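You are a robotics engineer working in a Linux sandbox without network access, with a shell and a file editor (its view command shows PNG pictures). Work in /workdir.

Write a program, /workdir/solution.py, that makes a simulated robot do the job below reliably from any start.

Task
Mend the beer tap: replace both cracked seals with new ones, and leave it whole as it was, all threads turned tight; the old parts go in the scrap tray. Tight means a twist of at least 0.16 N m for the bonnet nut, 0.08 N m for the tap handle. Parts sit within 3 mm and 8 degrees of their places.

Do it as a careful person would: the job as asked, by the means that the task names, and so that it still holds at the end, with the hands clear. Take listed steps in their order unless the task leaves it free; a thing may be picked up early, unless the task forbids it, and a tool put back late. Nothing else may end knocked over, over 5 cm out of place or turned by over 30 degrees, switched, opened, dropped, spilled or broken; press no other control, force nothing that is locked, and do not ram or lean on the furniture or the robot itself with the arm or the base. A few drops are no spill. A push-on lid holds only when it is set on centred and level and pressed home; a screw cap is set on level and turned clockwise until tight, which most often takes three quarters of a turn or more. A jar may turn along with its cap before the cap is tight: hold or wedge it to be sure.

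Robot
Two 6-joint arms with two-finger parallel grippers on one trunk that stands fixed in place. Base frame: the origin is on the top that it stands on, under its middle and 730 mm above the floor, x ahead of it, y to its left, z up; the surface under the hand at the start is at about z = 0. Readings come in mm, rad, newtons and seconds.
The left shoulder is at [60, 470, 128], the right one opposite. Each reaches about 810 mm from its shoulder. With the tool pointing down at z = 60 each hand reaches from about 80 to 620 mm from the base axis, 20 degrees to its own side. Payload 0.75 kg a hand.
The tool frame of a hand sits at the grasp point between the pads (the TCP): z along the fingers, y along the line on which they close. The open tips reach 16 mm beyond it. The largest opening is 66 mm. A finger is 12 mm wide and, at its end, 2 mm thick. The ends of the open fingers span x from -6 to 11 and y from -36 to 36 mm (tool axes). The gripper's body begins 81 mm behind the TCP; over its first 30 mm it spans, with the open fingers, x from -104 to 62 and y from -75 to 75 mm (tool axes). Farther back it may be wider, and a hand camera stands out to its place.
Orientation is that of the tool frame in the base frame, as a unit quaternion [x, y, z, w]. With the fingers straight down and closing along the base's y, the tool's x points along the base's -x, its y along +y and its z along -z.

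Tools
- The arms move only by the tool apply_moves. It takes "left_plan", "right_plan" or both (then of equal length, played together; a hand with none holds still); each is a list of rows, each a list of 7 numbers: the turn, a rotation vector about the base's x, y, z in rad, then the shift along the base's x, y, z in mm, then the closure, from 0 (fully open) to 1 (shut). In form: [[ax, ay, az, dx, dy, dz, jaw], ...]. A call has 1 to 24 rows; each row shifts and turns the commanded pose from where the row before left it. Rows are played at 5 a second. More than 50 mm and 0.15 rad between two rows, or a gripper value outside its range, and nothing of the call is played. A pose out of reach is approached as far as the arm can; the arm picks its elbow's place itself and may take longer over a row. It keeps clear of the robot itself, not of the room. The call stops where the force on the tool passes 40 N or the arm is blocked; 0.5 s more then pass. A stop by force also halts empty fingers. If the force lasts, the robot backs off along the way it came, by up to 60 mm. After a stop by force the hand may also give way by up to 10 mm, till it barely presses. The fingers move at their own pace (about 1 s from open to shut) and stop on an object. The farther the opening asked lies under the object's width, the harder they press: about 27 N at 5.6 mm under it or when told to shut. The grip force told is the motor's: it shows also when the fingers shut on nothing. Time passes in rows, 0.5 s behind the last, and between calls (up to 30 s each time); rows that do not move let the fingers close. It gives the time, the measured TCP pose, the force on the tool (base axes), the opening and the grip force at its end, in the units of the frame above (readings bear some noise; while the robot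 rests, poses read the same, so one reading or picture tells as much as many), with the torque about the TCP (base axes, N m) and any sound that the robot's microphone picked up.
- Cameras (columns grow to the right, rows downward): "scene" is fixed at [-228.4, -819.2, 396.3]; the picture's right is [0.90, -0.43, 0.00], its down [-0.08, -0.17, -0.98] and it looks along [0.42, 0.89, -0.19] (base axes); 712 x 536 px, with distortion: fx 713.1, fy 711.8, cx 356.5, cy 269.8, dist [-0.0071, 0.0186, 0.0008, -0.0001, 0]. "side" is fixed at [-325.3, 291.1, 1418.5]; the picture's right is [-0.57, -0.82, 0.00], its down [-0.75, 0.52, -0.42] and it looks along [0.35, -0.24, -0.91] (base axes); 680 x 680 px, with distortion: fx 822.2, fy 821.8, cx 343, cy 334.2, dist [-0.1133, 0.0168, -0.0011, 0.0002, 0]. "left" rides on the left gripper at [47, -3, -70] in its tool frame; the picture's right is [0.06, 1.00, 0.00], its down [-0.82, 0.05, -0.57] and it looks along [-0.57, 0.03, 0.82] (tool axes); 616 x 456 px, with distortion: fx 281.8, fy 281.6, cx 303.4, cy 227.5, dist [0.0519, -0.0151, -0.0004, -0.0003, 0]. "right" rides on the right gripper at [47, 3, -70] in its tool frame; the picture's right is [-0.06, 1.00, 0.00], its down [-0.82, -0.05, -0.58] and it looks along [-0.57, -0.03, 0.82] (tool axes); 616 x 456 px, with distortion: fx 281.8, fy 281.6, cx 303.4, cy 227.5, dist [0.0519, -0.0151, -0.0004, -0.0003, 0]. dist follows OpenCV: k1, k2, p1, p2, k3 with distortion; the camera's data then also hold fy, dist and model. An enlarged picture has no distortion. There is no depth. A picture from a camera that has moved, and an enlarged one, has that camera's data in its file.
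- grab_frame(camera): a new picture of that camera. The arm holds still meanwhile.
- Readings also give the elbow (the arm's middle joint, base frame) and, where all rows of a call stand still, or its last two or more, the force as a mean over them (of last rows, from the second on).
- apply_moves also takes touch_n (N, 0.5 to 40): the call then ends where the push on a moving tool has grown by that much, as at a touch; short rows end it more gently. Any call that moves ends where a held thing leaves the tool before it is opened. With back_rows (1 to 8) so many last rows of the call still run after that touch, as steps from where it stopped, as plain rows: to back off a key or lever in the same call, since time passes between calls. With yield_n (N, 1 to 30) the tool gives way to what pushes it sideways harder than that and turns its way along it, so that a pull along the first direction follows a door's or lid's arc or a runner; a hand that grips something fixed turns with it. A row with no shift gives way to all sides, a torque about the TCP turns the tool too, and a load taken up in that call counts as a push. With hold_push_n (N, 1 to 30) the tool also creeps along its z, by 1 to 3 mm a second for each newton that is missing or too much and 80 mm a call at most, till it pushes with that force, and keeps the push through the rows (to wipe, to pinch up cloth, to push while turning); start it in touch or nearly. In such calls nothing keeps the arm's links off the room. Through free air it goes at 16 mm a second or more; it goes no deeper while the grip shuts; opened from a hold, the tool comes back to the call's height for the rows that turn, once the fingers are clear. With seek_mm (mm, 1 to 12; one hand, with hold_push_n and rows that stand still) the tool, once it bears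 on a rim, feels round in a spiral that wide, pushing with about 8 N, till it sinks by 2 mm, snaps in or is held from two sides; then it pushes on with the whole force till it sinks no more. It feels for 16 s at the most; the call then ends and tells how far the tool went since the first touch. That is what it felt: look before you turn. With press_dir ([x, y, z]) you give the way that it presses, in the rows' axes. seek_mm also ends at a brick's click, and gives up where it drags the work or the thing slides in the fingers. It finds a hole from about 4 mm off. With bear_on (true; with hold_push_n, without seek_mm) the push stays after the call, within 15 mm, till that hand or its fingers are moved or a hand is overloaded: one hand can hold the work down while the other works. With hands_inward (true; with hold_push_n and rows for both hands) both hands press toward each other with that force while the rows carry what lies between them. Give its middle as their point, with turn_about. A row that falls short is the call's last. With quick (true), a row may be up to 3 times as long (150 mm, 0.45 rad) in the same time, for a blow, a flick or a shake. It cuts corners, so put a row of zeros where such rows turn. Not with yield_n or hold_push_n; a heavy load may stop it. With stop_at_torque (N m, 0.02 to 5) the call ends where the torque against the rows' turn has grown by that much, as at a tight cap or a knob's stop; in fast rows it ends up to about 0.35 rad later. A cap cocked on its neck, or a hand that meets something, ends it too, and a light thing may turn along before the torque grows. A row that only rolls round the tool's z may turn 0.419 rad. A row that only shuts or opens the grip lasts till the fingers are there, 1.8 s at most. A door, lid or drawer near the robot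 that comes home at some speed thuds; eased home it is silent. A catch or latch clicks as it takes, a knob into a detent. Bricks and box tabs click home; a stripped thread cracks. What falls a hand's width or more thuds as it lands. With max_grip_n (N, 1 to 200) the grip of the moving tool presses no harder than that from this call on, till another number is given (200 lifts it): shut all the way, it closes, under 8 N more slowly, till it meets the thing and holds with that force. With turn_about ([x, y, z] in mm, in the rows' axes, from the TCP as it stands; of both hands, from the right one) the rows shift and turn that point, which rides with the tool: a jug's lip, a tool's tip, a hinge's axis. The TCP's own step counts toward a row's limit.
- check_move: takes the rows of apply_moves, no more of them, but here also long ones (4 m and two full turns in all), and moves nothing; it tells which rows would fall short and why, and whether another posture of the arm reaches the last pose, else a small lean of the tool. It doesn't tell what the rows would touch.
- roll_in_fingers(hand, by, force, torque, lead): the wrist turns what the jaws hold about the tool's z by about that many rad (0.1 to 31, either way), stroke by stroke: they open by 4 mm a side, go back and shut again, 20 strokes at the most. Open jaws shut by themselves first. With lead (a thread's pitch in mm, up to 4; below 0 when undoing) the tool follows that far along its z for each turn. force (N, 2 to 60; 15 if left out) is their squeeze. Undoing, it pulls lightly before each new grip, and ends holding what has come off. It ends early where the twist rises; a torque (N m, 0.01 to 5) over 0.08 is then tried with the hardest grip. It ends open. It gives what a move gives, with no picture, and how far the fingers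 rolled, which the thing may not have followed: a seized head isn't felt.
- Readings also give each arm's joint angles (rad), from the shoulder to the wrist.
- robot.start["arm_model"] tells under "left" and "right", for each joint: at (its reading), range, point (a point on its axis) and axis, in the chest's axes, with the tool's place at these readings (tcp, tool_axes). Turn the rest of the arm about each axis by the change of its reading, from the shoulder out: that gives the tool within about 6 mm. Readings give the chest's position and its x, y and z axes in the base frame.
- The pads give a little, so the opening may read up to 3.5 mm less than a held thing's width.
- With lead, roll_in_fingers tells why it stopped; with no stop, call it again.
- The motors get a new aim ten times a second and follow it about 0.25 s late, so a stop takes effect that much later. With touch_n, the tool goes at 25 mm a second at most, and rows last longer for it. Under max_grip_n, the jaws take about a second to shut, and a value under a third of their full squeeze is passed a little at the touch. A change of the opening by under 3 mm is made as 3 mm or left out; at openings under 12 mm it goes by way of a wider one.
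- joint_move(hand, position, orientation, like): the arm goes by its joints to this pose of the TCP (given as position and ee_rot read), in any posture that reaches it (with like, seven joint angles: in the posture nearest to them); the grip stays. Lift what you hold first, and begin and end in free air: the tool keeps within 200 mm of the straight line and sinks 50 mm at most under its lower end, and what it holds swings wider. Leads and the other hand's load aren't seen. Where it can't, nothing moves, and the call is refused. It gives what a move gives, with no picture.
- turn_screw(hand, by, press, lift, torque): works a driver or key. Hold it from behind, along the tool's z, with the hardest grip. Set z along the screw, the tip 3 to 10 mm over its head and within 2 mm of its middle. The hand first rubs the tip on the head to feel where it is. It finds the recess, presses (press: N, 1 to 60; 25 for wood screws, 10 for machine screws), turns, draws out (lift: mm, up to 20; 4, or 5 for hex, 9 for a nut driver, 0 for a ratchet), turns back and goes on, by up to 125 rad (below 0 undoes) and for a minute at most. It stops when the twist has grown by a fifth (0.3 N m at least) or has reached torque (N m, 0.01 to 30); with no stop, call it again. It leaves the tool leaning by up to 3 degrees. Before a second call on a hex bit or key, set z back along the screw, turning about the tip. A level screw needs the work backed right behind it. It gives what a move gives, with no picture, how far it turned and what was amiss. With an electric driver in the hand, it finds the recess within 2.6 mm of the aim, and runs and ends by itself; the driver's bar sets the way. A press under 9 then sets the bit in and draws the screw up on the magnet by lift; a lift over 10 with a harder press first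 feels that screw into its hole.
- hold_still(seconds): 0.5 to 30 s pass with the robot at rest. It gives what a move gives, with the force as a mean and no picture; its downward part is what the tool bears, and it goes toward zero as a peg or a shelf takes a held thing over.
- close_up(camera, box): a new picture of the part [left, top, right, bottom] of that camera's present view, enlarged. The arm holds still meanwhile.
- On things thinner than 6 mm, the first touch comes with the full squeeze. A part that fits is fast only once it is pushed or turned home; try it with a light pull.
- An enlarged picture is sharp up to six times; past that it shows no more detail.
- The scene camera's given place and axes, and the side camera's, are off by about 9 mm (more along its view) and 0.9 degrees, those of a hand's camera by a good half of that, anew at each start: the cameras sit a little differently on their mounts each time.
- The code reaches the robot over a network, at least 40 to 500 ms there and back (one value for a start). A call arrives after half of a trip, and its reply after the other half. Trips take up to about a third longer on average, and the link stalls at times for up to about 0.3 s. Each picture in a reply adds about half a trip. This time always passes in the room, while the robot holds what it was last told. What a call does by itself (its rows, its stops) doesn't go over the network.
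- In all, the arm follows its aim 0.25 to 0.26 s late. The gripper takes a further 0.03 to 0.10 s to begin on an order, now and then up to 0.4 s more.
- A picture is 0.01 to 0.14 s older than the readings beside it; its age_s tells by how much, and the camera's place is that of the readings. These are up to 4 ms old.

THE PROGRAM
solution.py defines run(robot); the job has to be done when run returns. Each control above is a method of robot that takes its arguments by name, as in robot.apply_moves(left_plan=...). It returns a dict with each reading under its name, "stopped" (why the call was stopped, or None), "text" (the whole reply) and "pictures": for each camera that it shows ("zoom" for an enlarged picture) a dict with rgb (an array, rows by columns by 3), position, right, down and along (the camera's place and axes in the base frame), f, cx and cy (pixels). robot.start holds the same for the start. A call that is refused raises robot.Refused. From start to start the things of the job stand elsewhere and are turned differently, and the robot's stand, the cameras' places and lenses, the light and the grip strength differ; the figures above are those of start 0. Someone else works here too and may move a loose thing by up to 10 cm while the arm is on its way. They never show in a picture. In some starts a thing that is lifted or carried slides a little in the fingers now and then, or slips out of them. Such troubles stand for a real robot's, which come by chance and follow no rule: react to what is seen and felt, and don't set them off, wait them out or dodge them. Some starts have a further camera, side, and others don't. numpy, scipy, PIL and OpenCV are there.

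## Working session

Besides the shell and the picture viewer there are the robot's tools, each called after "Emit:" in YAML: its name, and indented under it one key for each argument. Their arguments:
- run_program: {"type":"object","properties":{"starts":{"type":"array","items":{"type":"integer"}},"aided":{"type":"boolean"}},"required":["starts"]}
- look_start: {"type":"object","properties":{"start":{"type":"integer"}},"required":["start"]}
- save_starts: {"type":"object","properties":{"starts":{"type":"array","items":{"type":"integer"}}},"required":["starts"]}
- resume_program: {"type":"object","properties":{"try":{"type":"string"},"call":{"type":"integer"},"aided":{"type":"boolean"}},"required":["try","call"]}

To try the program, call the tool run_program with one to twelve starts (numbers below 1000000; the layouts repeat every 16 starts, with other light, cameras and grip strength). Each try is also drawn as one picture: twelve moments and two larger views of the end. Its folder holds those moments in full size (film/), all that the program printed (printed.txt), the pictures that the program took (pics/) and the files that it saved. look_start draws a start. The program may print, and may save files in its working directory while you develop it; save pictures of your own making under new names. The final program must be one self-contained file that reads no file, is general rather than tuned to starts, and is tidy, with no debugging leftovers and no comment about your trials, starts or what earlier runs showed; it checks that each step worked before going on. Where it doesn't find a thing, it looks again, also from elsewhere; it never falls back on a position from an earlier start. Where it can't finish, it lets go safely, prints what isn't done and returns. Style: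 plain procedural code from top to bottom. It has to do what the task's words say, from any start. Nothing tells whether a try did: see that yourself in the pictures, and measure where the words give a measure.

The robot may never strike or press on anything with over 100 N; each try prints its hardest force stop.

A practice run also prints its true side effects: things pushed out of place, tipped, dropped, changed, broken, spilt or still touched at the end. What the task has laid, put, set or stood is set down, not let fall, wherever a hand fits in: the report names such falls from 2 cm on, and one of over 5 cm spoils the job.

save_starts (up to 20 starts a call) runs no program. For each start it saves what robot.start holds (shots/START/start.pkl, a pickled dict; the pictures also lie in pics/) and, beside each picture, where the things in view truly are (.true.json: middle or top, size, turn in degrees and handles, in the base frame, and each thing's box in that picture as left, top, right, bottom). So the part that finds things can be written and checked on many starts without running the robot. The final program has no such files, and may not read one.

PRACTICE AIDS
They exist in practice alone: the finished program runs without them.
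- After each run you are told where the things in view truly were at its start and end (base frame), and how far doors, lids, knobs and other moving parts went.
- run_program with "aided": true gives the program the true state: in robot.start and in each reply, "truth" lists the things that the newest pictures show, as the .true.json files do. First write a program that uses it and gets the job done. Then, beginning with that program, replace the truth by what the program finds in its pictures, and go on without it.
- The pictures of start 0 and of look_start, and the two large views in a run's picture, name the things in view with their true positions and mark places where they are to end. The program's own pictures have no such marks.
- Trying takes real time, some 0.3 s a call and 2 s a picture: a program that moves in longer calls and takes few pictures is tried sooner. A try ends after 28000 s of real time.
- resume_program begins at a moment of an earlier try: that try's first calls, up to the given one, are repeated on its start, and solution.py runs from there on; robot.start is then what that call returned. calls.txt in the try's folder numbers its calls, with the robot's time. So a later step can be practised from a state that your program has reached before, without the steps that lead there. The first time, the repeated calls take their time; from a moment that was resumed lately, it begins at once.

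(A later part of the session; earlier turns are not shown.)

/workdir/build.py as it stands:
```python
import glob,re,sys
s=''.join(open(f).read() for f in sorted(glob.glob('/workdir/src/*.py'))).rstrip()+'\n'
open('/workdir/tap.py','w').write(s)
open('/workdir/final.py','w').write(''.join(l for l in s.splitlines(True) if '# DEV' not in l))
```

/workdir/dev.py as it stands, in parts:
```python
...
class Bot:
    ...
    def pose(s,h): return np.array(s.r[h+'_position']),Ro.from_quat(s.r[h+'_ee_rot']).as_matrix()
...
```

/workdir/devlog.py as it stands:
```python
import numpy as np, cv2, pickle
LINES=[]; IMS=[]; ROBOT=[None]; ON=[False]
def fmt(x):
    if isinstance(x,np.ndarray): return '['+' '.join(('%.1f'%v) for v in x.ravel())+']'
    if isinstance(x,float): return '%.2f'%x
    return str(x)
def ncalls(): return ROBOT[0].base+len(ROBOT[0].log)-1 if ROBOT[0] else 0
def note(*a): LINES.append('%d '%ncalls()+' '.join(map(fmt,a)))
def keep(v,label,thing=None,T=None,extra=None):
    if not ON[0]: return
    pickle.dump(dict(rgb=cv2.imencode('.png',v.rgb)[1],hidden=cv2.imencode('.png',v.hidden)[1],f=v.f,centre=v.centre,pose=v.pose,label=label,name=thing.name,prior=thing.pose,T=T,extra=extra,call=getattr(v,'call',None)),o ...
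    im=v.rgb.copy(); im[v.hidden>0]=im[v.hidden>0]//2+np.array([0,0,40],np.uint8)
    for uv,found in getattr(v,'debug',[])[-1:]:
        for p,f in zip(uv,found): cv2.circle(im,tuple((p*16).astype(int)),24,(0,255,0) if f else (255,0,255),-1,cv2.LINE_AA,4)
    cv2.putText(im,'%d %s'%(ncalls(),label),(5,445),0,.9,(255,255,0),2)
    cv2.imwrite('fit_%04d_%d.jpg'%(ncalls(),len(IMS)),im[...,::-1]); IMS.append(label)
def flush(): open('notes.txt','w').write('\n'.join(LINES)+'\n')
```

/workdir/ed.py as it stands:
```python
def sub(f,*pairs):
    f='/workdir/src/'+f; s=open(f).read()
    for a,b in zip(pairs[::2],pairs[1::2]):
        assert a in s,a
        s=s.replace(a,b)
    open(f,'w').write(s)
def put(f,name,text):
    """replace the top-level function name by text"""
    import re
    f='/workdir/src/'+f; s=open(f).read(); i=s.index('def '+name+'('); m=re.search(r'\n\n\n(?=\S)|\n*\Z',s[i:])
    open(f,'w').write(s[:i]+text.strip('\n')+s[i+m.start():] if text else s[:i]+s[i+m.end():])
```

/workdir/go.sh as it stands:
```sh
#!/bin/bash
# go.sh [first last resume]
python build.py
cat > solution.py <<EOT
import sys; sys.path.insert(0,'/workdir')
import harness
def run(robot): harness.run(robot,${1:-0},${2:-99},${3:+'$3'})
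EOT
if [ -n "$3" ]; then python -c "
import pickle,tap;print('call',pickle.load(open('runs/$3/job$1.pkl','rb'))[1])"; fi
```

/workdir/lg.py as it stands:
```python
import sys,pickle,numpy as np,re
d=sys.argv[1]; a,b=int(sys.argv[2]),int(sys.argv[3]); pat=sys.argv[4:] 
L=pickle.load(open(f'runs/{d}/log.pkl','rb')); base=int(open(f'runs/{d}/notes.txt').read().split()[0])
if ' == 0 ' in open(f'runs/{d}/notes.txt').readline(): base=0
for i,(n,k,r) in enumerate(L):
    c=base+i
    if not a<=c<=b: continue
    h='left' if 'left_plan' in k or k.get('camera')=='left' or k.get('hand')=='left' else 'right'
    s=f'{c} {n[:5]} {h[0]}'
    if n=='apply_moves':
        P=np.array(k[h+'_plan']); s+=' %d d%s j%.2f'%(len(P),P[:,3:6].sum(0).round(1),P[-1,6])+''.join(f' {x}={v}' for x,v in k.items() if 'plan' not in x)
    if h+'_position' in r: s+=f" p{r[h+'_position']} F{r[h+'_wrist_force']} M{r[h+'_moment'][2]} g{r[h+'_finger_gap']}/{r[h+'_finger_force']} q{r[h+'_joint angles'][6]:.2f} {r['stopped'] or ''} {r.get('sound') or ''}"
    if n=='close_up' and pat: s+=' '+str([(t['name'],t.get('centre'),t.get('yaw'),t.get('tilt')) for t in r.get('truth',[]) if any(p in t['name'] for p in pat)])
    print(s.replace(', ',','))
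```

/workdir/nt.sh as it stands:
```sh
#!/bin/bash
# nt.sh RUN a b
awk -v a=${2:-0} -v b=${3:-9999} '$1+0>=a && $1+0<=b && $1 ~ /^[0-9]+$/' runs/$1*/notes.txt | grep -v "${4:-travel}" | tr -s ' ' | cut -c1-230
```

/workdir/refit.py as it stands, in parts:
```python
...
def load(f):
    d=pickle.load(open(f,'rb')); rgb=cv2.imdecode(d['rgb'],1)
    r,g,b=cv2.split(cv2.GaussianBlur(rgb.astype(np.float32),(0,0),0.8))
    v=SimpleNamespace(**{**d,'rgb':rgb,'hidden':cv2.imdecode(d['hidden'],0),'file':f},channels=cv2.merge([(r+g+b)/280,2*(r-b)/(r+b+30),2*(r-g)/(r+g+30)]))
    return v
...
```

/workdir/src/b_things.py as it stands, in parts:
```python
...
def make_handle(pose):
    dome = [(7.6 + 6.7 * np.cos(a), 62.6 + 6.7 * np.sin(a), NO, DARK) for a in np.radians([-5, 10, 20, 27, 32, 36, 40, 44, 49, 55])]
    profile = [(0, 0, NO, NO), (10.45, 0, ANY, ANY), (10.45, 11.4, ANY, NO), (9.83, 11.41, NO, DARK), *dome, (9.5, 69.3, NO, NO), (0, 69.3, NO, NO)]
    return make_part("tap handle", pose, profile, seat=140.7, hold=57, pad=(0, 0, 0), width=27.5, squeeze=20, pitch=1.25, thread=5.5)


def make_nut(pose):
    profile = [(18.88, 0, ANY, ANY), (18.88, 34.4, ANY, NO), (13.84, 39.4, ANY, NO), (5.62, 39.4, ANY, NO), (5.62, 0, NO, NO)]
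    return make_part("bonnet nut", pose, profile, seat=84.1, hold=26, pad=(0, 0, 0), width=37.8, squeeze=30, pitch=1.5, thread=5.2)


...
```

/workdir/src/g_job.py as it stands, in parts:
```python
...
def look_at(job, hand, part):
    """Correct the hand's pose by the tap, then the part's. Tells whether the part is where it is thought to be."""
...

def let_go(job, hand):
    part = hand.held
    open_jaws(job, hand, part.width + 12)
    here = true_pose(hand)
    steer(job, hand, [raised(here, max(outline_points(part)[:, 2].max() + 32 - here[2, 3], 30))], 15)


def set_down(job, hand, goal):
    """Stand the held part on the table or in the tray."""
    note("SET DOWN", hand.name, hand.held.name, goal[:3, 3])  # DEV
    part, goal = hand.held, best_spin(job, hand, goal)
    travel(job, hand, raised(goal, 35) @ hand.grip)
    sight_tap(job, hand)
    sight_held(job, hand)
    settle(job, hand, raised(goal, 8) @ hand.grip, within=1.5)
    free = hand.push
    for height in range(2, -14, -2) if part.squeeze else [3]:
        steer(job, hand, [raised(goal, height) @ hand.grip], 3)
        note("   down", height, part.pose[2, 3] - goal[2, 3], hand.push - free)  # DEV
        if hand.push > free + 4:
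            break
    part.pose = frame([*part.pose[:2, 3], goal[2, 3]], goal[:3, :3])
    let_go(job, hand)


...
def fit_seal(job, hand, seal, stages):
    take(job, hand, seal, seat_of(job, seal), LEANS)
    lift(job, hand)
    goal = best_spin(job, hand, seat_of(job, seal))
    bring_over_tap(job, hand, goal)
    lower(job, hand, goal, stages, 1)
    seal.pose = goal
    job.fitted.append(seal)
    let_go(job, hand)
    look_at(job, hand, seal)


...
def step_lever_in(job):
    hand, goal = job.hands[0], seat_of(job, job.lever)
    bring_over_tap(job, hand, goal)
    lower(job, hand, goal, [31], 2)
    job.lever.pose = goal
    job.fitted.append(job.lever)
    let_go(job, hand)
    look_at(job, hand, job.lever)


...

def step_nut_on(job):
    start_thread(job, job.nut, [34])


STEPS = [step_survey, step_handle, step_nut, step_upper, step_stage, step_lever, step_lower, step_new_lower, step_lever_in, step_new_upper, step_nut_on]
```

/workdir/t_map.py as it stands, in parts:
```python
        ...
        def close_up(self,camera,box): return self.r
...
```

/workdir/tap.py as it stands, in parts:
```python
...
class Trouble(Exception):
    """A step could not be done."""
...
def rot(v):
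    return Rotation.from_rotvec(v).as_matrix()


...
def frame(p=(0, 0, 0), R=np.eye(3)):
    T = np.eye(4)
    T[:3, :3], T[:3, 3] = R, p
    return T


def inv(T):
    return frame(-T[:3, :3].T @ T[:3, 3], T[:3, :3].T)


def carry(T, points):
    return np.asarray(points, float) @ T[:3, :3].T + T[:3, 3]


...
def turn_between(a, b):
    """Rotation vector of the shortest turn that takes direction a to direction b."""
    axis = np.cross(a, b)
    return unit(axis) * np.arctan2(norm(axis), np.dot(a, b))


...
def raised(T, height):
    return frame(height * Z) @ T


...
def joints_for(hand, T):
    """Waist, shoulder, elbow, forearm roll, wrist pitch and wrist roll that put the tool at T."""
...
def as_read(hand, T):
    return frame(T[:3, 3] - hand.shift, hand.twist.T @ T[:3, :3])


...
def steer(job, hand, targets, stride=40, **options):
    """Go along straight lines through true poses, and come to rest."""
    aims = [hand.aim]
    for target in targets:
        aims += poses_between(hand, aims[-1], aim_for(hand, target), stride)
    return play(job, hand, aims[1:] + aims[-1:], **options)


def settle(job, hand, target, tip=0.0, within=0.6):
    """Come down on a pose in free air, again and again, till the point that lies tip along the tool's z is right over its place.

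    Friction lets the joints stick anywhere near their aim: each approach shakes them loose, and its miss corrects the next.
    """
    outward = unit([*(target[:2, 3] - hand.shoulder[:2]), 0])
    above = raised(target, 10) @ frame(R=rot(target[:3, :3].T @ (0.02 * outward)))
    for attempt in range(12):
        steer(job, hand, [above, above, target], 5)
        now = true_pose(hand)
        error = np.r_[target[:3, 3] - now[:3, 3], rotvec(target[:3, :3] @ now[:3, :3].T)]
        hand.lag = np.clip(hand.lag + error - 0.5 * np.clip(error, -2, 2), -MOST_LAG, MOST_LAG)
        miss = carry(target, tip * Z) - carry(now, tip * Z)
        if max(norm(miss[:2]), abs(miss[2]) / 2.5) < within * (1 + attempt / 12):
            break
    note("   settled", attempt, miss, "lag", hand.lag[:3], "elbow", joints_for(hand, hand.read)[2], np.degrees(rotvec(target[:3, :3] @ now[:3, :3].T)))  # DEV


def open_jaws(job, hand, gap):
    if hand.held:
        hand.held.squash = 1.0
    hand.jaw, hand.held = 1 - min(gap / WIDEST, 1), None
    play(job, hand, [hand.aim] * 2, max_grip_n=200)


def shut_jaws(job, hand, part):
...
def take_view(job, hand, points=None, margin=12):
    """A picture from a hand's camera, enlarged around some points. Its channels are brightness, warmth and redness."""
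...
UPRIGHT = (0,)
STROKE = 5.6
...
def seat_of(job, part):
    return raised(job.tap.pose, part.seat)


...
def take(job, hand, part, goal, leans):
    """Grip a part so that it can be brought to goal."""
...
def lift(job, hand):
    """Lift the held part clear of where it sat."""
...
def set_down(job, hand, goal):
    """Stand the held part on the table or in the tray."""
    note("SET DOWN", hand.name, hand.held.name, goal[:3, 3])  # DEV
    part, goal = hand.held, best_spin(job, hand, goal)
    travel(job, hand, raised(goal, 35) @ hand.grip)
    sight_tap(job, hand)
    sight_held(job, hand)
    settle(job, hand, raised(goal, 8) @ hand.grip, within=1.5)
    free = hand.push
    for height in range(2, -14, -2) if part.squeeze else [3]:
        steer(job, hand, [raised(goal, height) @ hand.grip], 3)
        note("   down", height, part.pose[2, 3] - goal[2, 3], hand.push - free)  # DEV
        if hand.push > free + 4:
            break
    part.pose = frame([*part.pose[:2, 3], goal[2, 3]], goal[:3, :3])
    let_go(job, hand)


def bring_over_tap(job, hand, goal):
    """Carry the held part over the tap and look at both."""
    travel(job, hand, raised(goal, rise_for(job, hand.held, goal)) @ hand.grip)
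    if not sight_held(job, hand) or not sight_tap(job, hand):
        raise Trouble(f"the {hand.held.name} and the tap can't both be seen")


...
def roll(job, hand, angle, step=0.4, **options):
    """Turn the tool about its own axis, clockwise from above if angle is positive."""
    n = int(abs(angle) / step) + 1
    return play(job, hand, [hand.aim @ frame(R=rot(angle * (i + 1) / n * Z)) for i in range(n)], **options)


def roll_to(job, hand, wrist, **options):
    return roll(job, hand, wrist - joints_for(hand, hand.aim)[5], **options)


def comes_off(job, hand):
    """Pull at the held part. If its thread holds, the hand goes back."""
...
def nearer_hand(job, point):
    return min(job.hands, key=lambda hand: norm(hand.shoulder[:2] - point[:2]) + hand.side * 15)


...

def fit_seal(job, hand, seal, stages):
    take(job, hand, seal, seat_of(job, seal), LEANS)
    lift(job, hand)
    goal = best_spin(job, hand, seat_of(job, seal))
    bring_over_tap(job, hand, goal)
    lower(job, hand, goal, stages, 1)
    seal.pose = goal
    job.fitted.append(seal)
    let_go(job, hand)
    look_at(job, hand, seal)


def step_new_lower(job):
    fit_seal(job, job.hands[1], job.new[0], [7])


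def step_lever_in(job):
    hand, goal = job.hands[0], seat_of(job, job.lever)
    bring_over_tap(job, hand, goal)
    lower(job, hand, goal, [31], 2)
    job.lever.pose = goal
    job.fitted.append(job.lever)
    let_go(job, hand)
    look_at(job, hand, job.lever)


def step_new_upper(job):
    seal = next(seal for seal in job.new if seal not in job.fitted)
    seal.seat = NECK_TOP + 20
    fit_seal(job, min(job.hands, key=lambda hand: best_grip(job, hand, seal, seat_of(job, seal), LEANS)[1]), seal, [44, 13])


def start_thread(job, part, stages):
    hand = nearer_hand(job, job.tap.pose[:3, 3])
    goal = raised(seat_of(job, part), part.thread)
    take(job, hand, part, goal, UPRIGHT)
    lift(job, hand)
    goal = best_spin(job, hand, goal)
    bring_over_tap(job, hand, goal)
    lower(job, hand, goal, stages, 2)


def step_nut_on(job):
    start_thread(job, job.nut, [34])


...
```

View /workdir/tmp/m.png

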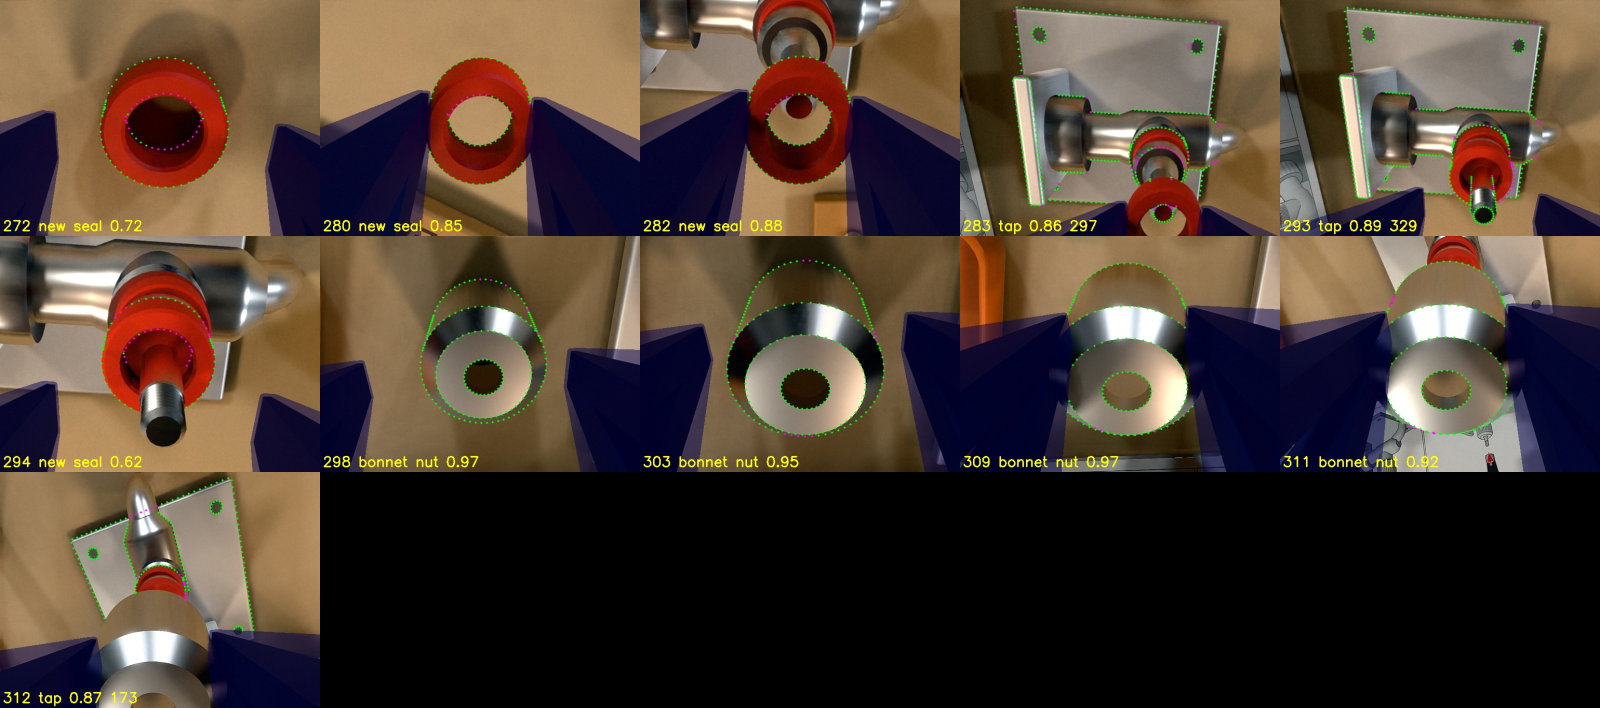

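```bash
cd /workdir; python - <<'E'
from ed import *
sub('d_arm.py','above = raised(target, 10) @','above = raised(target, 22) @','steer(job, hand, [above, above, target], 5)','steer(job, hand, [above, above, raised(target, 8), target], 7.5)')
E
python build.py; cat > solution.py <<'E'
import sys; sys.path.insert(0,'/workdir')
import harness, numpy as np
from tap import *
def extra(job):
    h=job.hands[1]; part=job.nut; goal=part.pose.copy(); goal=frame(raised(seat_of(job,part),part.thread)[:3,3],rot(turn_between(goal[:3,2],Z))@goal[:3,:3])
    for d in (4,7,10,13,16):
        steer(job,h,[raised(goal,-d)@h.grip],3); note('down',d,part.pose[2,3]-goal[2,3],h.push)
        if h.push>9: break
    take_view(job,h)
    roll_to(job,h,-STROKE/2); take_view(job,h)
    for s in range(6):
        for i in range(2):
            st=roll(job,h,STROKE/2,0.3,stop_at_torque=0.15); take_view(job,h)
            if st: break
        if st: break
        if s==0: comes_off(job,h)
        open_jaws(job,h,part.width+10); roll_to(job,h,-STROKE/2); shut_jaws(job,h,part)
    for i in range(6):
        roll(job,h,0.04); take_view(job,h)
def run(robot): harness.run(robot,11,11,'038_start14',extra)
E
```

```text
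(no output)
```

Emit:
resume_program:
  try: "038_start14"
  call: 318
  aided: true

```text
start 14: the program ran to its end; ended at 538 s after 20 calls; force stops 1, the hardest at 40 N; side effects: tap bonnet is still touched; picture: runs/039_start14/film.png
truly, at the start (base frame, mm): new seal middle [255.0, 259.0, 5.0], turned -88.0 degrees; tap lever middle [175.0, -50.0, 109.0], turned -90.0 degrees; new seal middle [227.0, 92.0, 5.0], turned -49.0 degrees; bonnet nut middle [175.0, -50.0, 103.0], turned -90.0 degrees; tap handle middle [175.0, -50.0, 175.0], turned -90.0 degrees; tap scrap top [193.0, -288.0, 4.0], turned -109.0 degrees; leaflet middle [399.0, -127.0, 133.0], turned -88.0 degrees; scrap tray middle [193.0, -288.0, 13.0], turned -109.0 degrees
truly, at the end (base frame, mm): new seal middle [177.0, -51.0, 113.0], turned 1.0 degrees; tap lever middle [176.0, -51.0, 110.0], turned -89.0 degrees; new seal middle [174.0, -50.0, 93.0], turned 33.0 degrees; bonnet nut middle [176.0, -51.0, 109.0], turned -100.0 degrees; tap handle middle [115.0, -168.0, 35.0], turned -163.0 degrees; cracked seal middle [181.0, -307.0, 9.0], turned -54.0 degrees; cracked seal middle [197.0, -263.0, 9.0], turned -76.0 degrees; tap scrap top [193.0, -288.0, 4.0], turned -109.0 degrees; spares block middle [116.0, 138.0, 8.0], turned -86.0 degrees; leaflet middle [399.0, -127.0, 133.0], turned -88.0 degrees; scrap tray middle [193.0, -288.0, 13.0], turned -109.0 degrees
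done 338
```

```bash
cd /workdir; ./nt.sh 039;  python lg.py 039_start14 319 340 bonnet lever
```

```text
319 down 4 2.75 3.50
320 down 7 -0.45 5.90
321 down 10 -0.45 13.50
323 STOP right stopped in row 5 (right hand): the force on the tool passed its limit at 40 N (the readings are from after the stop); the commanded pose is now the measured one
325 STOP right stopped in row 4 (right hand): the held thing left the tool; the commanded pose is now the measured one
319 start r p[178.8,-50.2,118.7] F[0.6,1.3,4.2] M-0.03 g36.1/32.7 q1.61  
320 apply r 2 d[-0. -0. -2.] j1.00 p[179.0,-50.4,116.0] F[0.6,0.1,3.5] M-0.05 g36.1/33.2 q1.61  
321 apply r 3 d[ 0.  0. -3.] j1.00 p[179.3,-50.8,112.8] F[0.7,-0.1,5.9] M-0.04 g36.1/33.2 q1.61  
322 apply r 3 d[ 0.  0. -3.] j1.00 p[179.3,-50.8,112.8] F[0.8,3.6,13.5] M-0.04 g36.1/33.0 q1.61  
323 close r [('tap lever',[175.0,-50.0,109.0],-90.0,0),('bonnet nut',[175.0,-50.0,108.0],-124.0,0)]
324 apply r 12 d[0. 0. 0.] j1.00 p[165.5,-59.6,108.4] F[-3.0,-9.3,-2.1] M-0.12 g29.8/32.6 q0.78 stopped in row 5 (right hand): the force on the tool passed its limit at 40 N (the readings are from after the stop); the commanded pose is now the measured one 
325 close r [('tap lever',[175.0,-50.0,109.0],-90.0,0),('bonnet nut',[175.0,-50.0,108.0],-123.0,0)]
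326 apply r 10 d[0. 0. 0.] j1.00 stop_at_torque=0.15 p[148.9,-53.0,111.4] F[0.3,4.9,1.6] M0.06 g0.0/20.2 q1.73 stopped in row 4 (right hand): the held thing left the tool; the commanded pose is now the measured one 
327 close r [('tap lever',[176.0,-51.0,110.0],-89.0,2),('bonnet nut',[176.0,-51.0,109.0],-108.0,6)]
328 apply r 1 d[0. 0. 0.] j1.00 p[148.5,-52.9,111.4] F[0.0,2.6,-0.6] M0.05 g0.0/20.1 q1.76  
329 close r [('tap lever',[176.0,-51.0,110.0],-89.0,2),('bonnet nut',[176.0,-51.0,109.0],-108.0,6)]
330 apply r 1 d[0. 0. 0.] j1.00 p[148.3,-52.9,111.2] F[0.0,1.8,-1.2] M0.03 g0.0/20.0 q1.80  
331 close r [('tap lever',[176.0,-51.0,110.0],-89.0,3),('bonnet nut',[176.0,-51.0,109.0],-108.0,6)]
332 apply r 1 d[0. 0. 0.] j1.00 p[147.9,-52.9,111.2] F[-0.4,1.7,-0.9] M0.03 g0.0/20.7 q1.85  
333 close r [('tap lever',[176.0,-51.0,110.0],-89.0,3),('bonnet nut',[176.0,-51.0,109.0],-106.0,6)]
334 apply r 1 d[0. 0. 0.] j1.00 p[147.6,-52.7,111.5] F[0.1,-1.8,-1.1] M0.04 g0.0/20.8 q1.88  
335 close r [('tap lever',[176.0,-51.0,110.0],-89.0,3),('bonnet nut',[176.0,-51.0,109.0],-104.0,6)]
336 apply r 1 d[0. 0. 0.] j1.00 p[147.2,-52.6,111.5] F[-1.0,-1.1,-0.3] M0.04 g0.0/19.8 q1.93  
337 close r [('tap lever',[176.0,-51.0,110.0],-89.0,3),('bonnet nut',[176.0,-51.0,109.0],-102.0,6)]
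338 apply r 1 d[0. 0. 0.] j1.00 p[147.0,-52.5,111.4] F[0.0,-1.5,-0.1] M0.05 g0.0/20.1 q1.96  
339 close r [('tap lever',[176.0,-51.0,110.0],-89.0,3),('bonnet nut',[176.0,-51.0,109.0],-100.0,6)]
```

```bash
cd /workdir; python - <<'E'
import pickle,cv2,numpy as np,glob
L=pickle.load(open('runs/039_start14/log.pkl','rb'))
ims=[cv2.imdecode(L[i][2]['pictures']['zoom']['rgb'],1)[...,::-1] for i in (4,6,8)]
f=sorted(glob.glob('runs/039_start14/film/*')); print(f)
ims.append(cv2.resize(cv2.imread(f[3])[:,54:586],(616,456)))
cv2.imwrite('tmp/m.png',np.vstack([np.hstack(ims[:2]),np.hstack(ims[2:])]))
print(np.round(L[5][1]['right_plan'][0],4)); print(L[3][2]['right_ee_rot'],L[5][2]['right_ee_rot'],L[3][2]['right_joint angles'],L[5][2]['right_joint angles']); print(L[5][2]['text'][:400])
E
```

```text
['runs/039_start14/film/00_429s.png', 'runs/039_start14/film/01_429s.png', 'runs/039_start14/film/02_454s.png', 'runs/039_start14/film/03_454s.png', 'runs/039_start14/film/04_478s.png', 'runs/039_start14/film/05_478s.png', 'runs/039_start14/film/06_503s.png', 'runs/039_start14/film/07_503s.png', 'runs/039_start14/film/08_531s.png', 'runs/039_start14/film/09_531s.png', 'runs/039_start14/film/10_538s.png', 'runs/039_start14/film/11_538s.png']
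[-0.0152  0.0011  0.3672  0.      0.      0.      1.    ]
[0.142, 0.99, -0.007, 0.02] [-0.278, 0.96, -0.031, 0.0] [1.312, 0.314, 0.0, 1.536, -0.044, 1.3, 1.607] [1.333, 0.307, 0.0, 1.56, -0.03, 1.328, 0.777]
t: 529.5
left_position: [227.6, 357.5, 211.1]
left_ee_rot: [0.008, 0.999, -0.005, 0.031]
left_wrist_force: [1.6, -1.1, 0.4]
left_moment: [0.01, -0.07, 0.0]
left_finger_gap: 36.6
left_finger_force: 0.2
left_joint angles: [0.618, -0.56, 0.0, 2.142, -0.028, 1.506, 0.602]
left_elbow: [-28.8, 532.9, 414.1]
right_position: [165.5, -59.6, 108.4]
right_ee_rot: [-0.278, 0.96, -0.031, 0.0]
right_wrist_force
```

View /workdir/tmp/m.png

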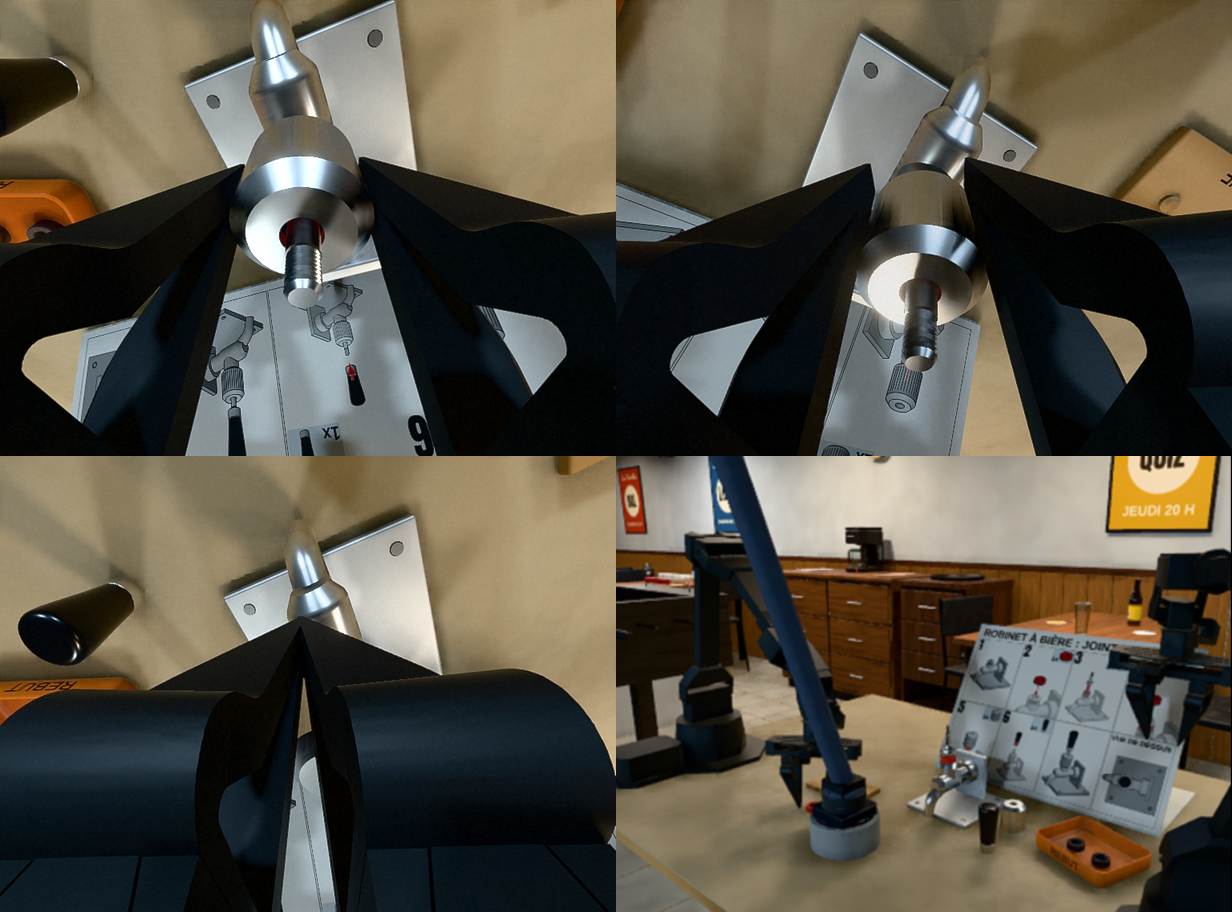

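```bash
cd /workdir; python - <<'E'
from ed import *
put('g_job.py','lower','''
def lower(job, hand, goal, height, force):
    """Line the held part up at a height over its goal and lower it till it bears with force or, without one, is there.

    Returns how far above the goal it stays.
    """
    part = hand.held
    settle(job, hand, raised(goal, height) @ hand.grip, carry(inv(hand.grip), part.bounds[0][0, 2] * Z)[2], 0.5 if height > 8 else 1.5)
    free = hand.push
    for step in np.arange(2, -16, -1.5):
        steer(job, hand, [raised(goal, step) @ hand.grip], 4)
        note("   down", step, part.pose[:3, 3] - goal[:3, 3], hand.push - free)  # DEV
        if hand.push > free + (force or 4) or not force and part.pose[2, 3] < goal[2, 3] + 0.7:
            break
    return part.pose[2, 3] - goal[2, 3]
''')
put('g_job.py','start_thread','''
def start_thread(job, part, height):
    hand = nearer_hand(job, job.tap.pose[:3, 3])
    goal = raised(seat_of(job, part), part.thread)
    take(job, hand, part, goal, UPRIGHT)
    lift(job, hand)
    goal = goal @ frame(R=rot((joints_for(hand, as_read(hand, goal @ hand.grip))[5] + STROKE / 2) * Z))
    bring_over_tap(job, hand, goal)
    lower(job, hand, goal, height, 5)
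''')
sub('g_job.py','job.nut, [34])','job.nut, 34)','lower(job, hand, goal, stages, 1)','lower(job, hand, goal, height, 0)','seal, stages):','seal, height):','job.new[0], [7])','job.new[0], 9)','seal, [44, 13])','seal, 44)','goal, [31], 2)','goal, 31, 3)',
'''    settle(job, hand, raised(goal, 8) @ hand.grip, within=1.5)
    free = hand.push
    for height in range(2, -14, -2) if part.squeeze else [3]:
        steer(job, hand, [raised(goal, height) @ hand.grip], 3)
        note("   down", height, part.pose[2, 3] - goal[2, 3], hand.push - free)  # DEV
        if hand.push > free + 4:
            break
''','''    lower(job, hand, goal if part.squeeze else raised(goal, 3), 8, 4 if part.squeeze else 0)
''')
E
python build.py; cat > solution.py <<'E'
import sys; sys.path.insert(0,'/workdir')
import harness, numpy as np
from tap import *
def extra(job):
    h=job.hands[1]; part=job.nut
    take_view(job,h)
    for s in range(6):
        for i in range(2):
            st=roll(job,h,STROKE/2,0.3,stop_at_torque=0.15); take_view(job,h)
            if st: break
        if st: break
        if s==0: comes_off(job,h)
        open_jaws(job,h,part.width+10); roll_to(job,h,-STROKE/2); shut_jaws(job,h,part)
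    for i in range(6):
        roll(job,h,0.04); take_view(job,h)
def run(robot): harness.run(robot,10,11,'038_start14',extra)
E
```

```text
(no output)
```

Emit:
resume_program:
  try: "038_start14"
  call: 294
  aided: true

```text
start 14: the program ran to its end; ended at 592 s after 71 calls; force stops 0; side effects: tap bonnet is still touched; picture: runs/040_start14/film.png
truly, at the start (base frame, mm): new seal middle [255.0, 259.0, 5.0], turned -88.0 degrees; tap lever middle [175.0, -50.0, 109.0], turned -90.0 degrees; new seal middle [227.0, 92.0, 5.0], turned -49.0 degrees; bonnet nut middle [175.0, -50.0, 103.0], turned -90.0 degrees; tap handle middle [175.0, -50.0, 175.0], turned -90.0 degrees; tap scrap top [193.0, -288.0, 4.0], turned -109.0 degrees; leaflet middle [399.0, -127.0, 133.0], turned -88.0 degrees; scrap tray middle [193.0, -288.0, 13.0], turned -109.0 degrees
truly, at the end (base frame, mm): new seal middle [176.0, -50.0, 113.0], turned -1.0 degrees; tap lever middle [175.0, -50.0, 109.0], turned -90.0 degrees; new seal middle [174.0, -50.0, 93.0], turned 33.0 degrees; bonnet nut middle [175.0, -50.0, 103.0], turned 126.0 degrees; tap handle middle [115.0, -168.0, 35.0], turned -163.0 degrees; cracked seal middle [181.0, -307.0, 9.0], turned -54.0 degrees; cracked seal middle [197.0, -263.0, 9.0], turned -76.0 degrees; tap scrap top [193.0, -288.0, 4.0], turned -109.0 degrees; spares block middle [116.0, 138.0, 8.0], turned -86.0 degrees; leaflet middle [399.0, -127.0, 133.0], turned -88.0 degrees; scrap tray middle [193.0, -288.0, 13.0], turned -109.0 degrees
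done 365
```

```bash
cd /workdir; ./nt.sh 040 310;  python lg.py 040_start14 322 370 bonnet | cut -c1-170
```

```text
311 part bonnet nut 0.91 [-0.0 -0.0 -0.2] [0.1 -0.1 0.0]
311 in hand [-0.1 -0.1 26.8] [0.1 0.4 -0.0]
312 tap right 0.89 210 [0.9 -0.1 2.5] [-0.4 -0.2 0.4]
318 settled 5 [0.1 -0.5 0.2] lag [-1.1 2.5 6.8] elbow 1.25 [0.1 -0.0 0.2]
319 down 2.00 [0.7 -0.3 5.8] 1.30
320 down 0.50 [0.5 -0.2 4.7] 1.80
321 down -1.00 [0.4 -0.2 2.3] 0.80
322 down -2.50 [0.3 0.2 1.5] 1.20
323 down -4.00 [1.0 -0.6 0.0] 0.60
324 down -5.50 [1.4 -0.3 -0.6] 7.10
324 TRUTH [(w seal,175,-50,113,-1,0),( lever,175,-50,109,-90,0),(w seal,174,-50,93,33,0),(et nut,176,-50,179,128,1),(handle,115,-168,35,-163,0),(d seal,181,-307,9,-54,0),(d seal,197,-263,9,-76,0)]
330 pull 1.16 36.00
352 STOP right stopped in row 8 (right hand): the torque grew by the amount asked; the commanded pose is now the measured one
322 apply r 2 d[ 0.   0.  -1.5] j1.00 p[177.8,-50.4,115.2] F[1.0,1.9,3.7] M-0.01 g36.1/32.4 q-2.79  
323 apply r 2 d[ 0.   0.  -1.5] j1.00 p[178.5,-51.2,113.7] F[-0.1,0.1,3.1] M0.02 g36.1/32.7 q-2.79  
324 apply r 2 d[ 0.   0.  -1.5] j1.00 p[178.9,-50.9,113.1] F[2.3,4.7,9.6] M-0.06 g36.1/32.8 q-2.79  
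325 close r [('bonnet nut',[175.0,-50.0,108.0],128.0,0)]
326 apply r 10 d[0. 0. 0.] j1.00 stop_at_torque=0.15 p[179.1,-50.6,112.7] F[1.5,0.8,5.3] M0.02 g36.1/33.3 q-0.00  
327 close r [('bonnet nut',[175.0,-50.0,107.0],-31.0,0)]
328 apply r 10 d[0. 0. 0.] j1.00 stop_at_torque=0.15 p[179.2,-51.1,111.7] F[1.1,1.9,6.7] M0.06 g36.1/32.7 q2.80  
329 close r [('bonnet nut',[175.0,-50.0,106.0],169.0,0)]
330 apply r 4 d[ 0.  0. 15.] j1.00 p[178.8,-51.6,112.7] F[-0.2,-6.0,-17.8] M-0.01 g36.0/32.4 q2.80  
331 apply r 1 d[  0.   0. -15.] j1.00 p[178.9,-51.7,112.6] F[3.1,3.4,10.4] M0.0 g36.0/32.8 q2.81  
332 apply r 2 d[0. 0. 0.] j0.28 max_grip_n=200 p[179.0,-51.7,112.6] F[0.2,-0.4,-0.4] M-0.06 g48.0/0.1 q2.81  
333 apply r 15 d[0. 0. 0.] j0.28 p[177.6,-50.2,110.5] F[0.2,1.5,3.5] M-0.03 g48.0/0.1 q-2.79  
334 apply r 2 d[0. 0. 0.] j1.00 max_grip_n=30 p[178.9,-50.8,110.2] F[0.3,-3.2,2.8] M-0.05 g36.9/32.8 q-2.80  
335 apply r 2 d[0. 0. 0.] j1.00 max_grip_n=30 p[178.9,-50.8,110.2] F[-0.3,-2.0,3.3] M-0.08 g36.8/33.5 q-2.80  
336 apply r 10 d[0. 0. 0.] j1.00 stop_at_torque=0.15 p[179.1,-50.9,109.7] F[-0.1,-2.1,-0.4] M0.12 g36.8/32.2 q-0.02  
337 close r [('bonnet nut',[175.0,-50.0,106.0],10.0,0)]
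338 apply r 10 d[0. 0. 0.] j1.00 stop_at_torque=0.15 p[178.6,-50.2,109.2] F[0.0,-3.2,-0.6] M0.02 g36.4/31.0 q2.79  
339 close r [('bonnet nut',[175.0,-50.0,105.0],-153.0,0)]
340 apply r 2 d[0. 0. 0.] j0.28 max_grip_n=200 p[177.8,-50.1,109.0] F[0.9,0.1,0.6] M0.05 g47.4/0.1 q2.79  
341 apply r 14 d[0. 0. 0.] j0.28 p[176.1,-50.7,108.6] F[0.6,2.3,2.1] M0.0 g47.4/0.1 q-2.80  
342 apply r 2 d[0. 0. 0.] j1.00 max_grip_n=30 p[178.5,-51.6,108.7] F[-2.2,-10.9,0.0] M0.0 g37.0/33.4 q-2.80  
343 apply r 2 d[0. 0. 0.] j1.00 max_grip_n=30 p[178.5,-51.6,108.7] F[-1.7,-10.6,-0.5] M-0.01 g37.0/33.0 q-2.80  
344 apply r 10 d[0. 0. 0.] j1.00 stop_at_torque=0.15 p[179.2,-50.0,108.1] F[-0.4,-5.7,0.1] M0.1 g37.0/33.1 q-0.02  
345 close r [('bonnet nut',[175.0,-50.0,104.0],48.0,0)]
346 apply r 10 d[0. 0. 0.] j1.00 stop_at_torque=0.15 p[179.1,-51.6,107.7] F[0.7,0.9,1.4] M0.07 g37.0/32.9 q2.79  
347 close r [('bonnet nut',[175.0,-50.0,104.0],-113.0,0)]
348 apply r 2 d[0. 0. 0.] j0.28 max_grip_n=200 p[176.6,-51.0,107.4] F[0.7,0.5,0.0] M-0.01 g48.1/0.0 q2.80  
349 apply r 14 d[0. 0. 0.] j0.28 p[176.6,-50.3,107.5] F[2.1,5.3,2.1] M0.03 g48.1/0.1 q-2.80  
350 apply r 2 d[0. 0. 0.] j1.00 max_grip_n=30 p[178.6,-51.6,107.7] F[2.9,4.3,1.6] M-0.07 g36.1/32.7 q-2.80  
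351 apply r 2 d[0. 0. 0.] j1.00 max_grip_n=30 p[178.6,-51.6,107.7] F[2.6,4.2,0.9] M-0.08 g36.1/33.1 q-2.80  
352 apply r 10 d[0. 0. 0.] j1.00 stop_at_torque=0.15 p[178.6,-50.1,107.3] F[-0.5,-2.1,0.1] M-0.27 g36.0/33.0 q-0.75 stopped in row 8 (right hand): the torque grew by the 
353 close r [('bonnet nut',[175.0,-50.0,103.0],134.0,0)]
354 apply r 1 d[0. 0. 0.] j1.00 p[178.6,-50.1,107.4] F[-1.1,-4.0,0.4] M-0.02 g36.0/33.1 q-0.75  
355 close r [('bonnet nut',[175.0,-50.0,103.0],134.0,0)]
356 apply r 1 d[0. 0. 0.] j1.00 p[178.6,-50.0,107.4] F[2.0,1.2,0.3] M0.37 g36.0/33.1 q-0.74  
357 close r [('bonnet nut',[175.0,-50.0,103.0],133.0,0)]
358 apply r 1 d[0. 0. 0.] j1.00 p[178.6,-50.0,107.4] F[-0.2,-3.9,-0.8] M0.34 g36.0/33.4 q-0.71  
359 close r [('bonnet nut',[175.0,-50.0,103.0],131.0,0)]
360 apply r 1 d[0. 0. 0.] j1.00 p[178.6,-50.0,107.4] F[1.5,-0.3,-0.2] M0.34 g36.0/33.0 q-0.66  
361 close r [('bonnet nut',[175.0,-50.0,103.0],129.0,0)]
362 apply r 1 d[0. 0. 0.] j1.00 p[178.6,-50.0,107.4] F[0.9,-0.9,0.1] M0.36 g36.0/32.8 q-0.62  
363 close r [('bonnet nut',[175.0,-50.0,103.0],127.0,0)]
364 apply r 1 d[0. 0. 0.] j1.00 p[178.8,-50.2,107.4] F[-0.9,-7.5,-0.8] M0.46 g36.0/32.5 q-0.59  
365 close r [('bonnet nut',[175.0,-50.0,103.0],126.0,0)]
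```

```bash
cd /workdir; cat > solution.py <<'E'
import numpy as np
from scipy.spatial.transform import Rotation as R
def run(robot):
    r=robot.start; z=R.from_quat(r['right_ee_rot']).as_matrix()[:,2]; out=[]
    for i in range(44):
        r=robot.apply_moves(right_plan=[[*(z*0.05).tolist(),0,0,0,1]]+[[0]*6+[1]]*3); 
        y=[t['yaw'] for t in robot.close_up(camera='right',box=[0,0,616,456])['truth'] if 'bonnet' in t['name']] if i%4==3 else ''
        out.append(f"{r['right_joint angles'][6]:.2f}:{r['right_moment'][2]}{y}{r.get('sound','')}")
        if r['stopped']: out.append(r['stopped']); break
    print(' '.join(out))
E
```

```text
(no output)
```

Emit:
resume_program:
  try: "040_start14"
  call: 353
  aided: true

```text
start 14: the program ran to its end; ended at 645 s after 50 calls; force stops 0; side effects: tap bonnet is still touched; picture: runs/041_start14/film.png
truly, at the start (base frame, mm): new seal middle [255.0, 259.0, 5.0], turned -88.0 degrees; tap lever middle [175.0, -50.0, 109.0], turned -90.0 degrees; new seal middle [227.0, 92.0, 5.0], turned -49.0 degrees; bonnet nut middle [175.0, -50.0, 103.0], turned -90.0 degrees; tap handle middle [175.0, -50.0, 175.0], turned -90.0 degrees; tap scrap top [193.0, -288.0, 4.0], turned -109.0 degrees; leaflet middle [399.0, -127.0, 133.0], turned -88.0 degrees; scrap tray middle [193.0, -288.0, 13.0], turned -109.0 degrees
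truly, at the end (base frame, mm): new seal middle [176.0, -50.0, 113.0], turned -1.0 degrees; tap lever middle [175.0, -50.0, 109.0], turned -90.0 degrees; new seal middle [174.0, -50.0, 93.0], turned 33.0 degrees; bonnet nut middle [175.0, -50.0, 103.0], turned 126.0 degrees; tap handle middle [115.0, -168.0, 35.0], turned -163.0 degrees; cracked seal middle [181.0, -307.0, 9.0], turned -54.0 degrees; cracked seal middle [197.0, -263.0, 9.0], turned -76.0 degrees; tap scrap top [193.0, -288.0, 4.0], turned -109.0 degrees; spares block middle [116.0, 138.0, 8.0], turned -86.0 degrees; leaflet middle [399.0, -127.0, 133.0], turned -88.0 degrees; scrap tray middle [193.0, -288.0, 13.0], turned -109.0 degrees
-0.75:0.07 -0.72:0.39 -0.67:0.33 -0.63:0.38[127.0] -0.58:0.44 -0.56:0.59 -0.50:0.65 -0.45:0.52[126.0] -0.39:0.55 -0.30:0.22 -0.30:0.62 -0.23:0.39[126.0] -0.19:0.5 -0.14:0.55 -0.10:0.61 -0.04:0.59[126.0] -0.04:0.98 -0.02:1.36 0.14:0.29 0.19:0.38[126.0] 0.23:0.39 0.27:0.54 0.31:0.64 0.35:0.7[126.0] 0.38:0.92 0.40:1.22 0.41:1.46 0.59:0.42[126.0] 0.66:0.12 0.71:0.17 0.76:0.13 0.80:0.28[126.0] 0.84:0.33 0.88:0.45 0.99:-0.02 1.03:-0.1[126.0] 1.07:0.0 1.11:0.08 1.15:0.21 1.24:-0.02[126.0] stopped in row 4 (right hand): the held thing left the tool; the commanded pose is now the measured one
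```

```bash
cd /workdir; python - <<'E'
from ed import *
sub('b_things.py','pitch=1.25, thread=5.5','pitch=1.25, thread=5.5, tight=0.08','pitch=1.5, thread=5.2','pitch=1.5, thread=4.6, tight=0.16')
put('g_job.py','start_thread','''
def turn_tight(job, hand, part):
    """One clockwise stroke. Tells whether the part came to the end of its thread and has borne well over the twist asked."""
    stopped = roll_to(job, hand, STROKE / 2 - 0.2, step=0.3, stop_at_torque=part.tight)
    if not stopped:
        return False
    twists = []
    for _ in range(6):
        roll(job, hand, 0.06)
        twists.append(hand.moment)
    note("   twists", twists)  # DEV
    return np.median(twists[-3:]) > part.tight + 0.15


def screw_on(job, hand, part, height):
    goal = raised(seat_of(job, part), part.thread)
    take(job, hand, part, goal, UPRIGHT)
    lift(job, hand)
    goal = goal @ frame(R=rot((joints_for(hand, as_read(hand, goal @ hand.grip))[5] + STROKE / 2) * Z))
    bring_over_tap(job, hand, goal)
    lower(job, hand, goal, height, 5)
    for stroke in range(10):
        if turn_tight(job, hand, part):
            break
        if stroke == 0 and comes_off(job, hand):
            raise Trouble(f"the {part.name} doesn't catch its thread")
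        open_jaws(job, hand, part.width + 10)
        roll_to(job, hand, -STROKE / 2)
        shut_jaws(job, hand, part)
    else:
        raise Trouble(f"the {part.name} doesn't get tight")
    part.pose = seat_of(job, part)
    job.fitted.append(part)
    let_go(job, hand)
    look_at(job, hand, part)
''')
put('g_job.py','step_nut_on','''
def step_nut_on(job):
    screw_on(job, nearer_hand(job, job.tap.pose[:3, 3]), job.nut, 34)


def step_handle_on(job):
    screw_on(job, nearer_hand(job, job.tap.pose[:3, 3]), job.handle, 9)
''')
sub('g_job.py','step_nut_on]','step_nut_on, step_handle_on]')
E
./go.sh 10 99 038_start14
```

```text
call 294
```

Emit:
resume_program:
  try: "038_start14"
  call: 294
  aided: true

```text
start 14: the program ran to its end; ended at 586 s after 53 calls; force stops 0; side effects: tap bonnet is still touched; picture: runs/042_start14/film.png
truly, at the start (base frame, mm): new seal middle [255.0, 259.0, 5.0], turned -88.0 degrees; tap lever middle [175.0, -50.0, 109.0], turned -90.0 degrees; new seal middle [227.0, 92.0, 5.0], turned -49.0 degrees; bonnet nut middle [175.0, -50.0, 103.0], turned -90.0 degrees; tap handle middle [175.0, -50.0, 175.0], turned -90.0 degrees; tap scrap top [193.0, -288.0, 4.0], turned -109.0 degrees; leaflet middle [399.0, -127.0, 133.0], turned -88.0 degrees; scrap tray middle [193.0, -288.0, 13.0], turned -109.0 degrees
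truly, at the end (base frame, mm): new seal middle [175.0, -50.0, 113.0], turned -1.0 degrees; tap lever middle [175.0, -50.0, 109.0], turned -91.0 degrees; new seal middle [174.0, -50.0, 93.0], turned 33.0 degrees; bonnet nut middle [175.0, -50.0, 103.0], turned 129.0 degrees; tap handle middle [115.0, -168.0, 35.0], turned -163.0 degrees; cracked seal middle [181.0, -307.0, 9.0], turned -54.0 degrees; cracked seal middle [197.0, -263.0, 9.0], turned -76.0 degrees; tap scrap top [193.0, -288.0, 4.0], turned -109.0 degrees; spares block middle [116.0, 138.0, 8.0], turned -86.0 degrees; leaflet middle [399.0, -127.0, 133.0], turned -88.0 degrees; scrap tray middle [193.0, -288.0, 13.0], turned -109.0 degrees
347 ['294 == 10 step_nut_on'] AttributeError("'NoneType' object has no attribute 'width'") dir/harness.py", line 11, in run
    note('==',i,step.__name__); step(job); truth(robot)
                                ~~~~^^^^^
  File "/workdir/tap.py", line 1287, in step_nut_on
    screw_on(job, nearer_hand(job, job.tap.pose[:3, 3]), job.nut, 34)
    ~~~~~~~~^^^^^^^^^^^^^^^^^^^^^^^^^^^^^^^^^^^^^^^^^^^^^^^^^^^^^^^^^
  File "/workdir/tap.py", line 1282, in screw_on
    let_go(job, hand)
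    ~~~~~~^^^^^^^^^^^
  File "/workdir/tap.py", line 1038, in let_go
    open_jaws(job, hand, part.width + 12)
                         ^^^^^^^^^^
AttributeError: 'NoneType' object has no attribute 'width'
```

```bash
cd /workdir; python - <<'E'
from ed import *
sub('g_job.py','''def let_go(job, hand):
    part = hand.held
''','''def let_go(job, hand, part):
''','''    part.pose = frame([*part.pose[:2, 3], goal[2, 3]], goal[:3, :3])
    let_go(job, hand)''','''    part.pose = frame([*part.pose[:2, 3], goal[2, 3]], goal[:3, :3])
    let_go(job, hand, part)''','''    job.fitted.append(part)
    let_go(job, hand)''','''    job.fitted.append(part)
    let_go(job, hand, part)''','''    job.fitted.append(seal)
    let_go(job, hand)''','''    job.fitted.append(seal)
    let_go(job, hand, seal)''','''    job.fitted.append(job.lever)
    let_go(job, hand)''','''    job.fitted.append(job.lever)
    let_go(job, hand, job.lever)''')
E
./go.sh 10 99 038_start14
```

```text
call 294
```

Emit:
resume_program:
  try: "038_start14"
  call: 294
  aided: true

```text
start 14: the program ran to its end; ended at 738 s after 135 calls; force stops 0; side effects: none; picture: runs/043_start14/film.png
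truly, at the start (base frame, mm): new seal middle [255.0, 259.0, 5.0], turned -88.0 degrees; tap lever middle [175.0, -50.0, 109.0], turned -90.0 degrees; new seal middle [227.0, 92.0, 5.0], turned -49.0 degrees; bonnet nut middle [175.0, -50.0, 103.0], turned -90.0 degrees; tap handle middle [175.0, -50.0, 175.0], turned -90.0 degrees; tap scrap top [193.0, -288.0, 4.0], turned -109.0 degrees; leaflet middle [399.0, -127.0, 133.0], turned -88.0 degrees; scrap tray middle [193.0, -288.0, 13.0], turned -109.0 degrees
truly, at the end (base frame, mm): new seal middle [176.0, -50.0, 113.0], turned -20.0 degrees; tap lever middle [175.0, -50.0, 109.0], turned -96.0 degrees; new seal middle [174.0, -50.0, 93.0], turned 33.0 degrees; bonnet nut middle [175.0, -50.0, 103.0], turned 126.0 degrees; tap handle middle [175.0, -50.0, 175.0], turned 7.0 degrees; cracked seal middle [181.0, -307.0, 9.0], turned -54.0 degrees; cracked seal middle [197.0, -263.0, 9.0], turned -76.0 degrees; tap scrap top [193.0, -288.0, 4.0], turned -109.0 degrees; leaflet middle [399.0, -127.0, 133.0], turned -88.0 degrees; spares block middle [116.0, 138.0, 8.0], turned -86.0 degrees; scrap tray middle [193.0, -288.0, 13.0], turned -109.0 degrees
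done 429
```

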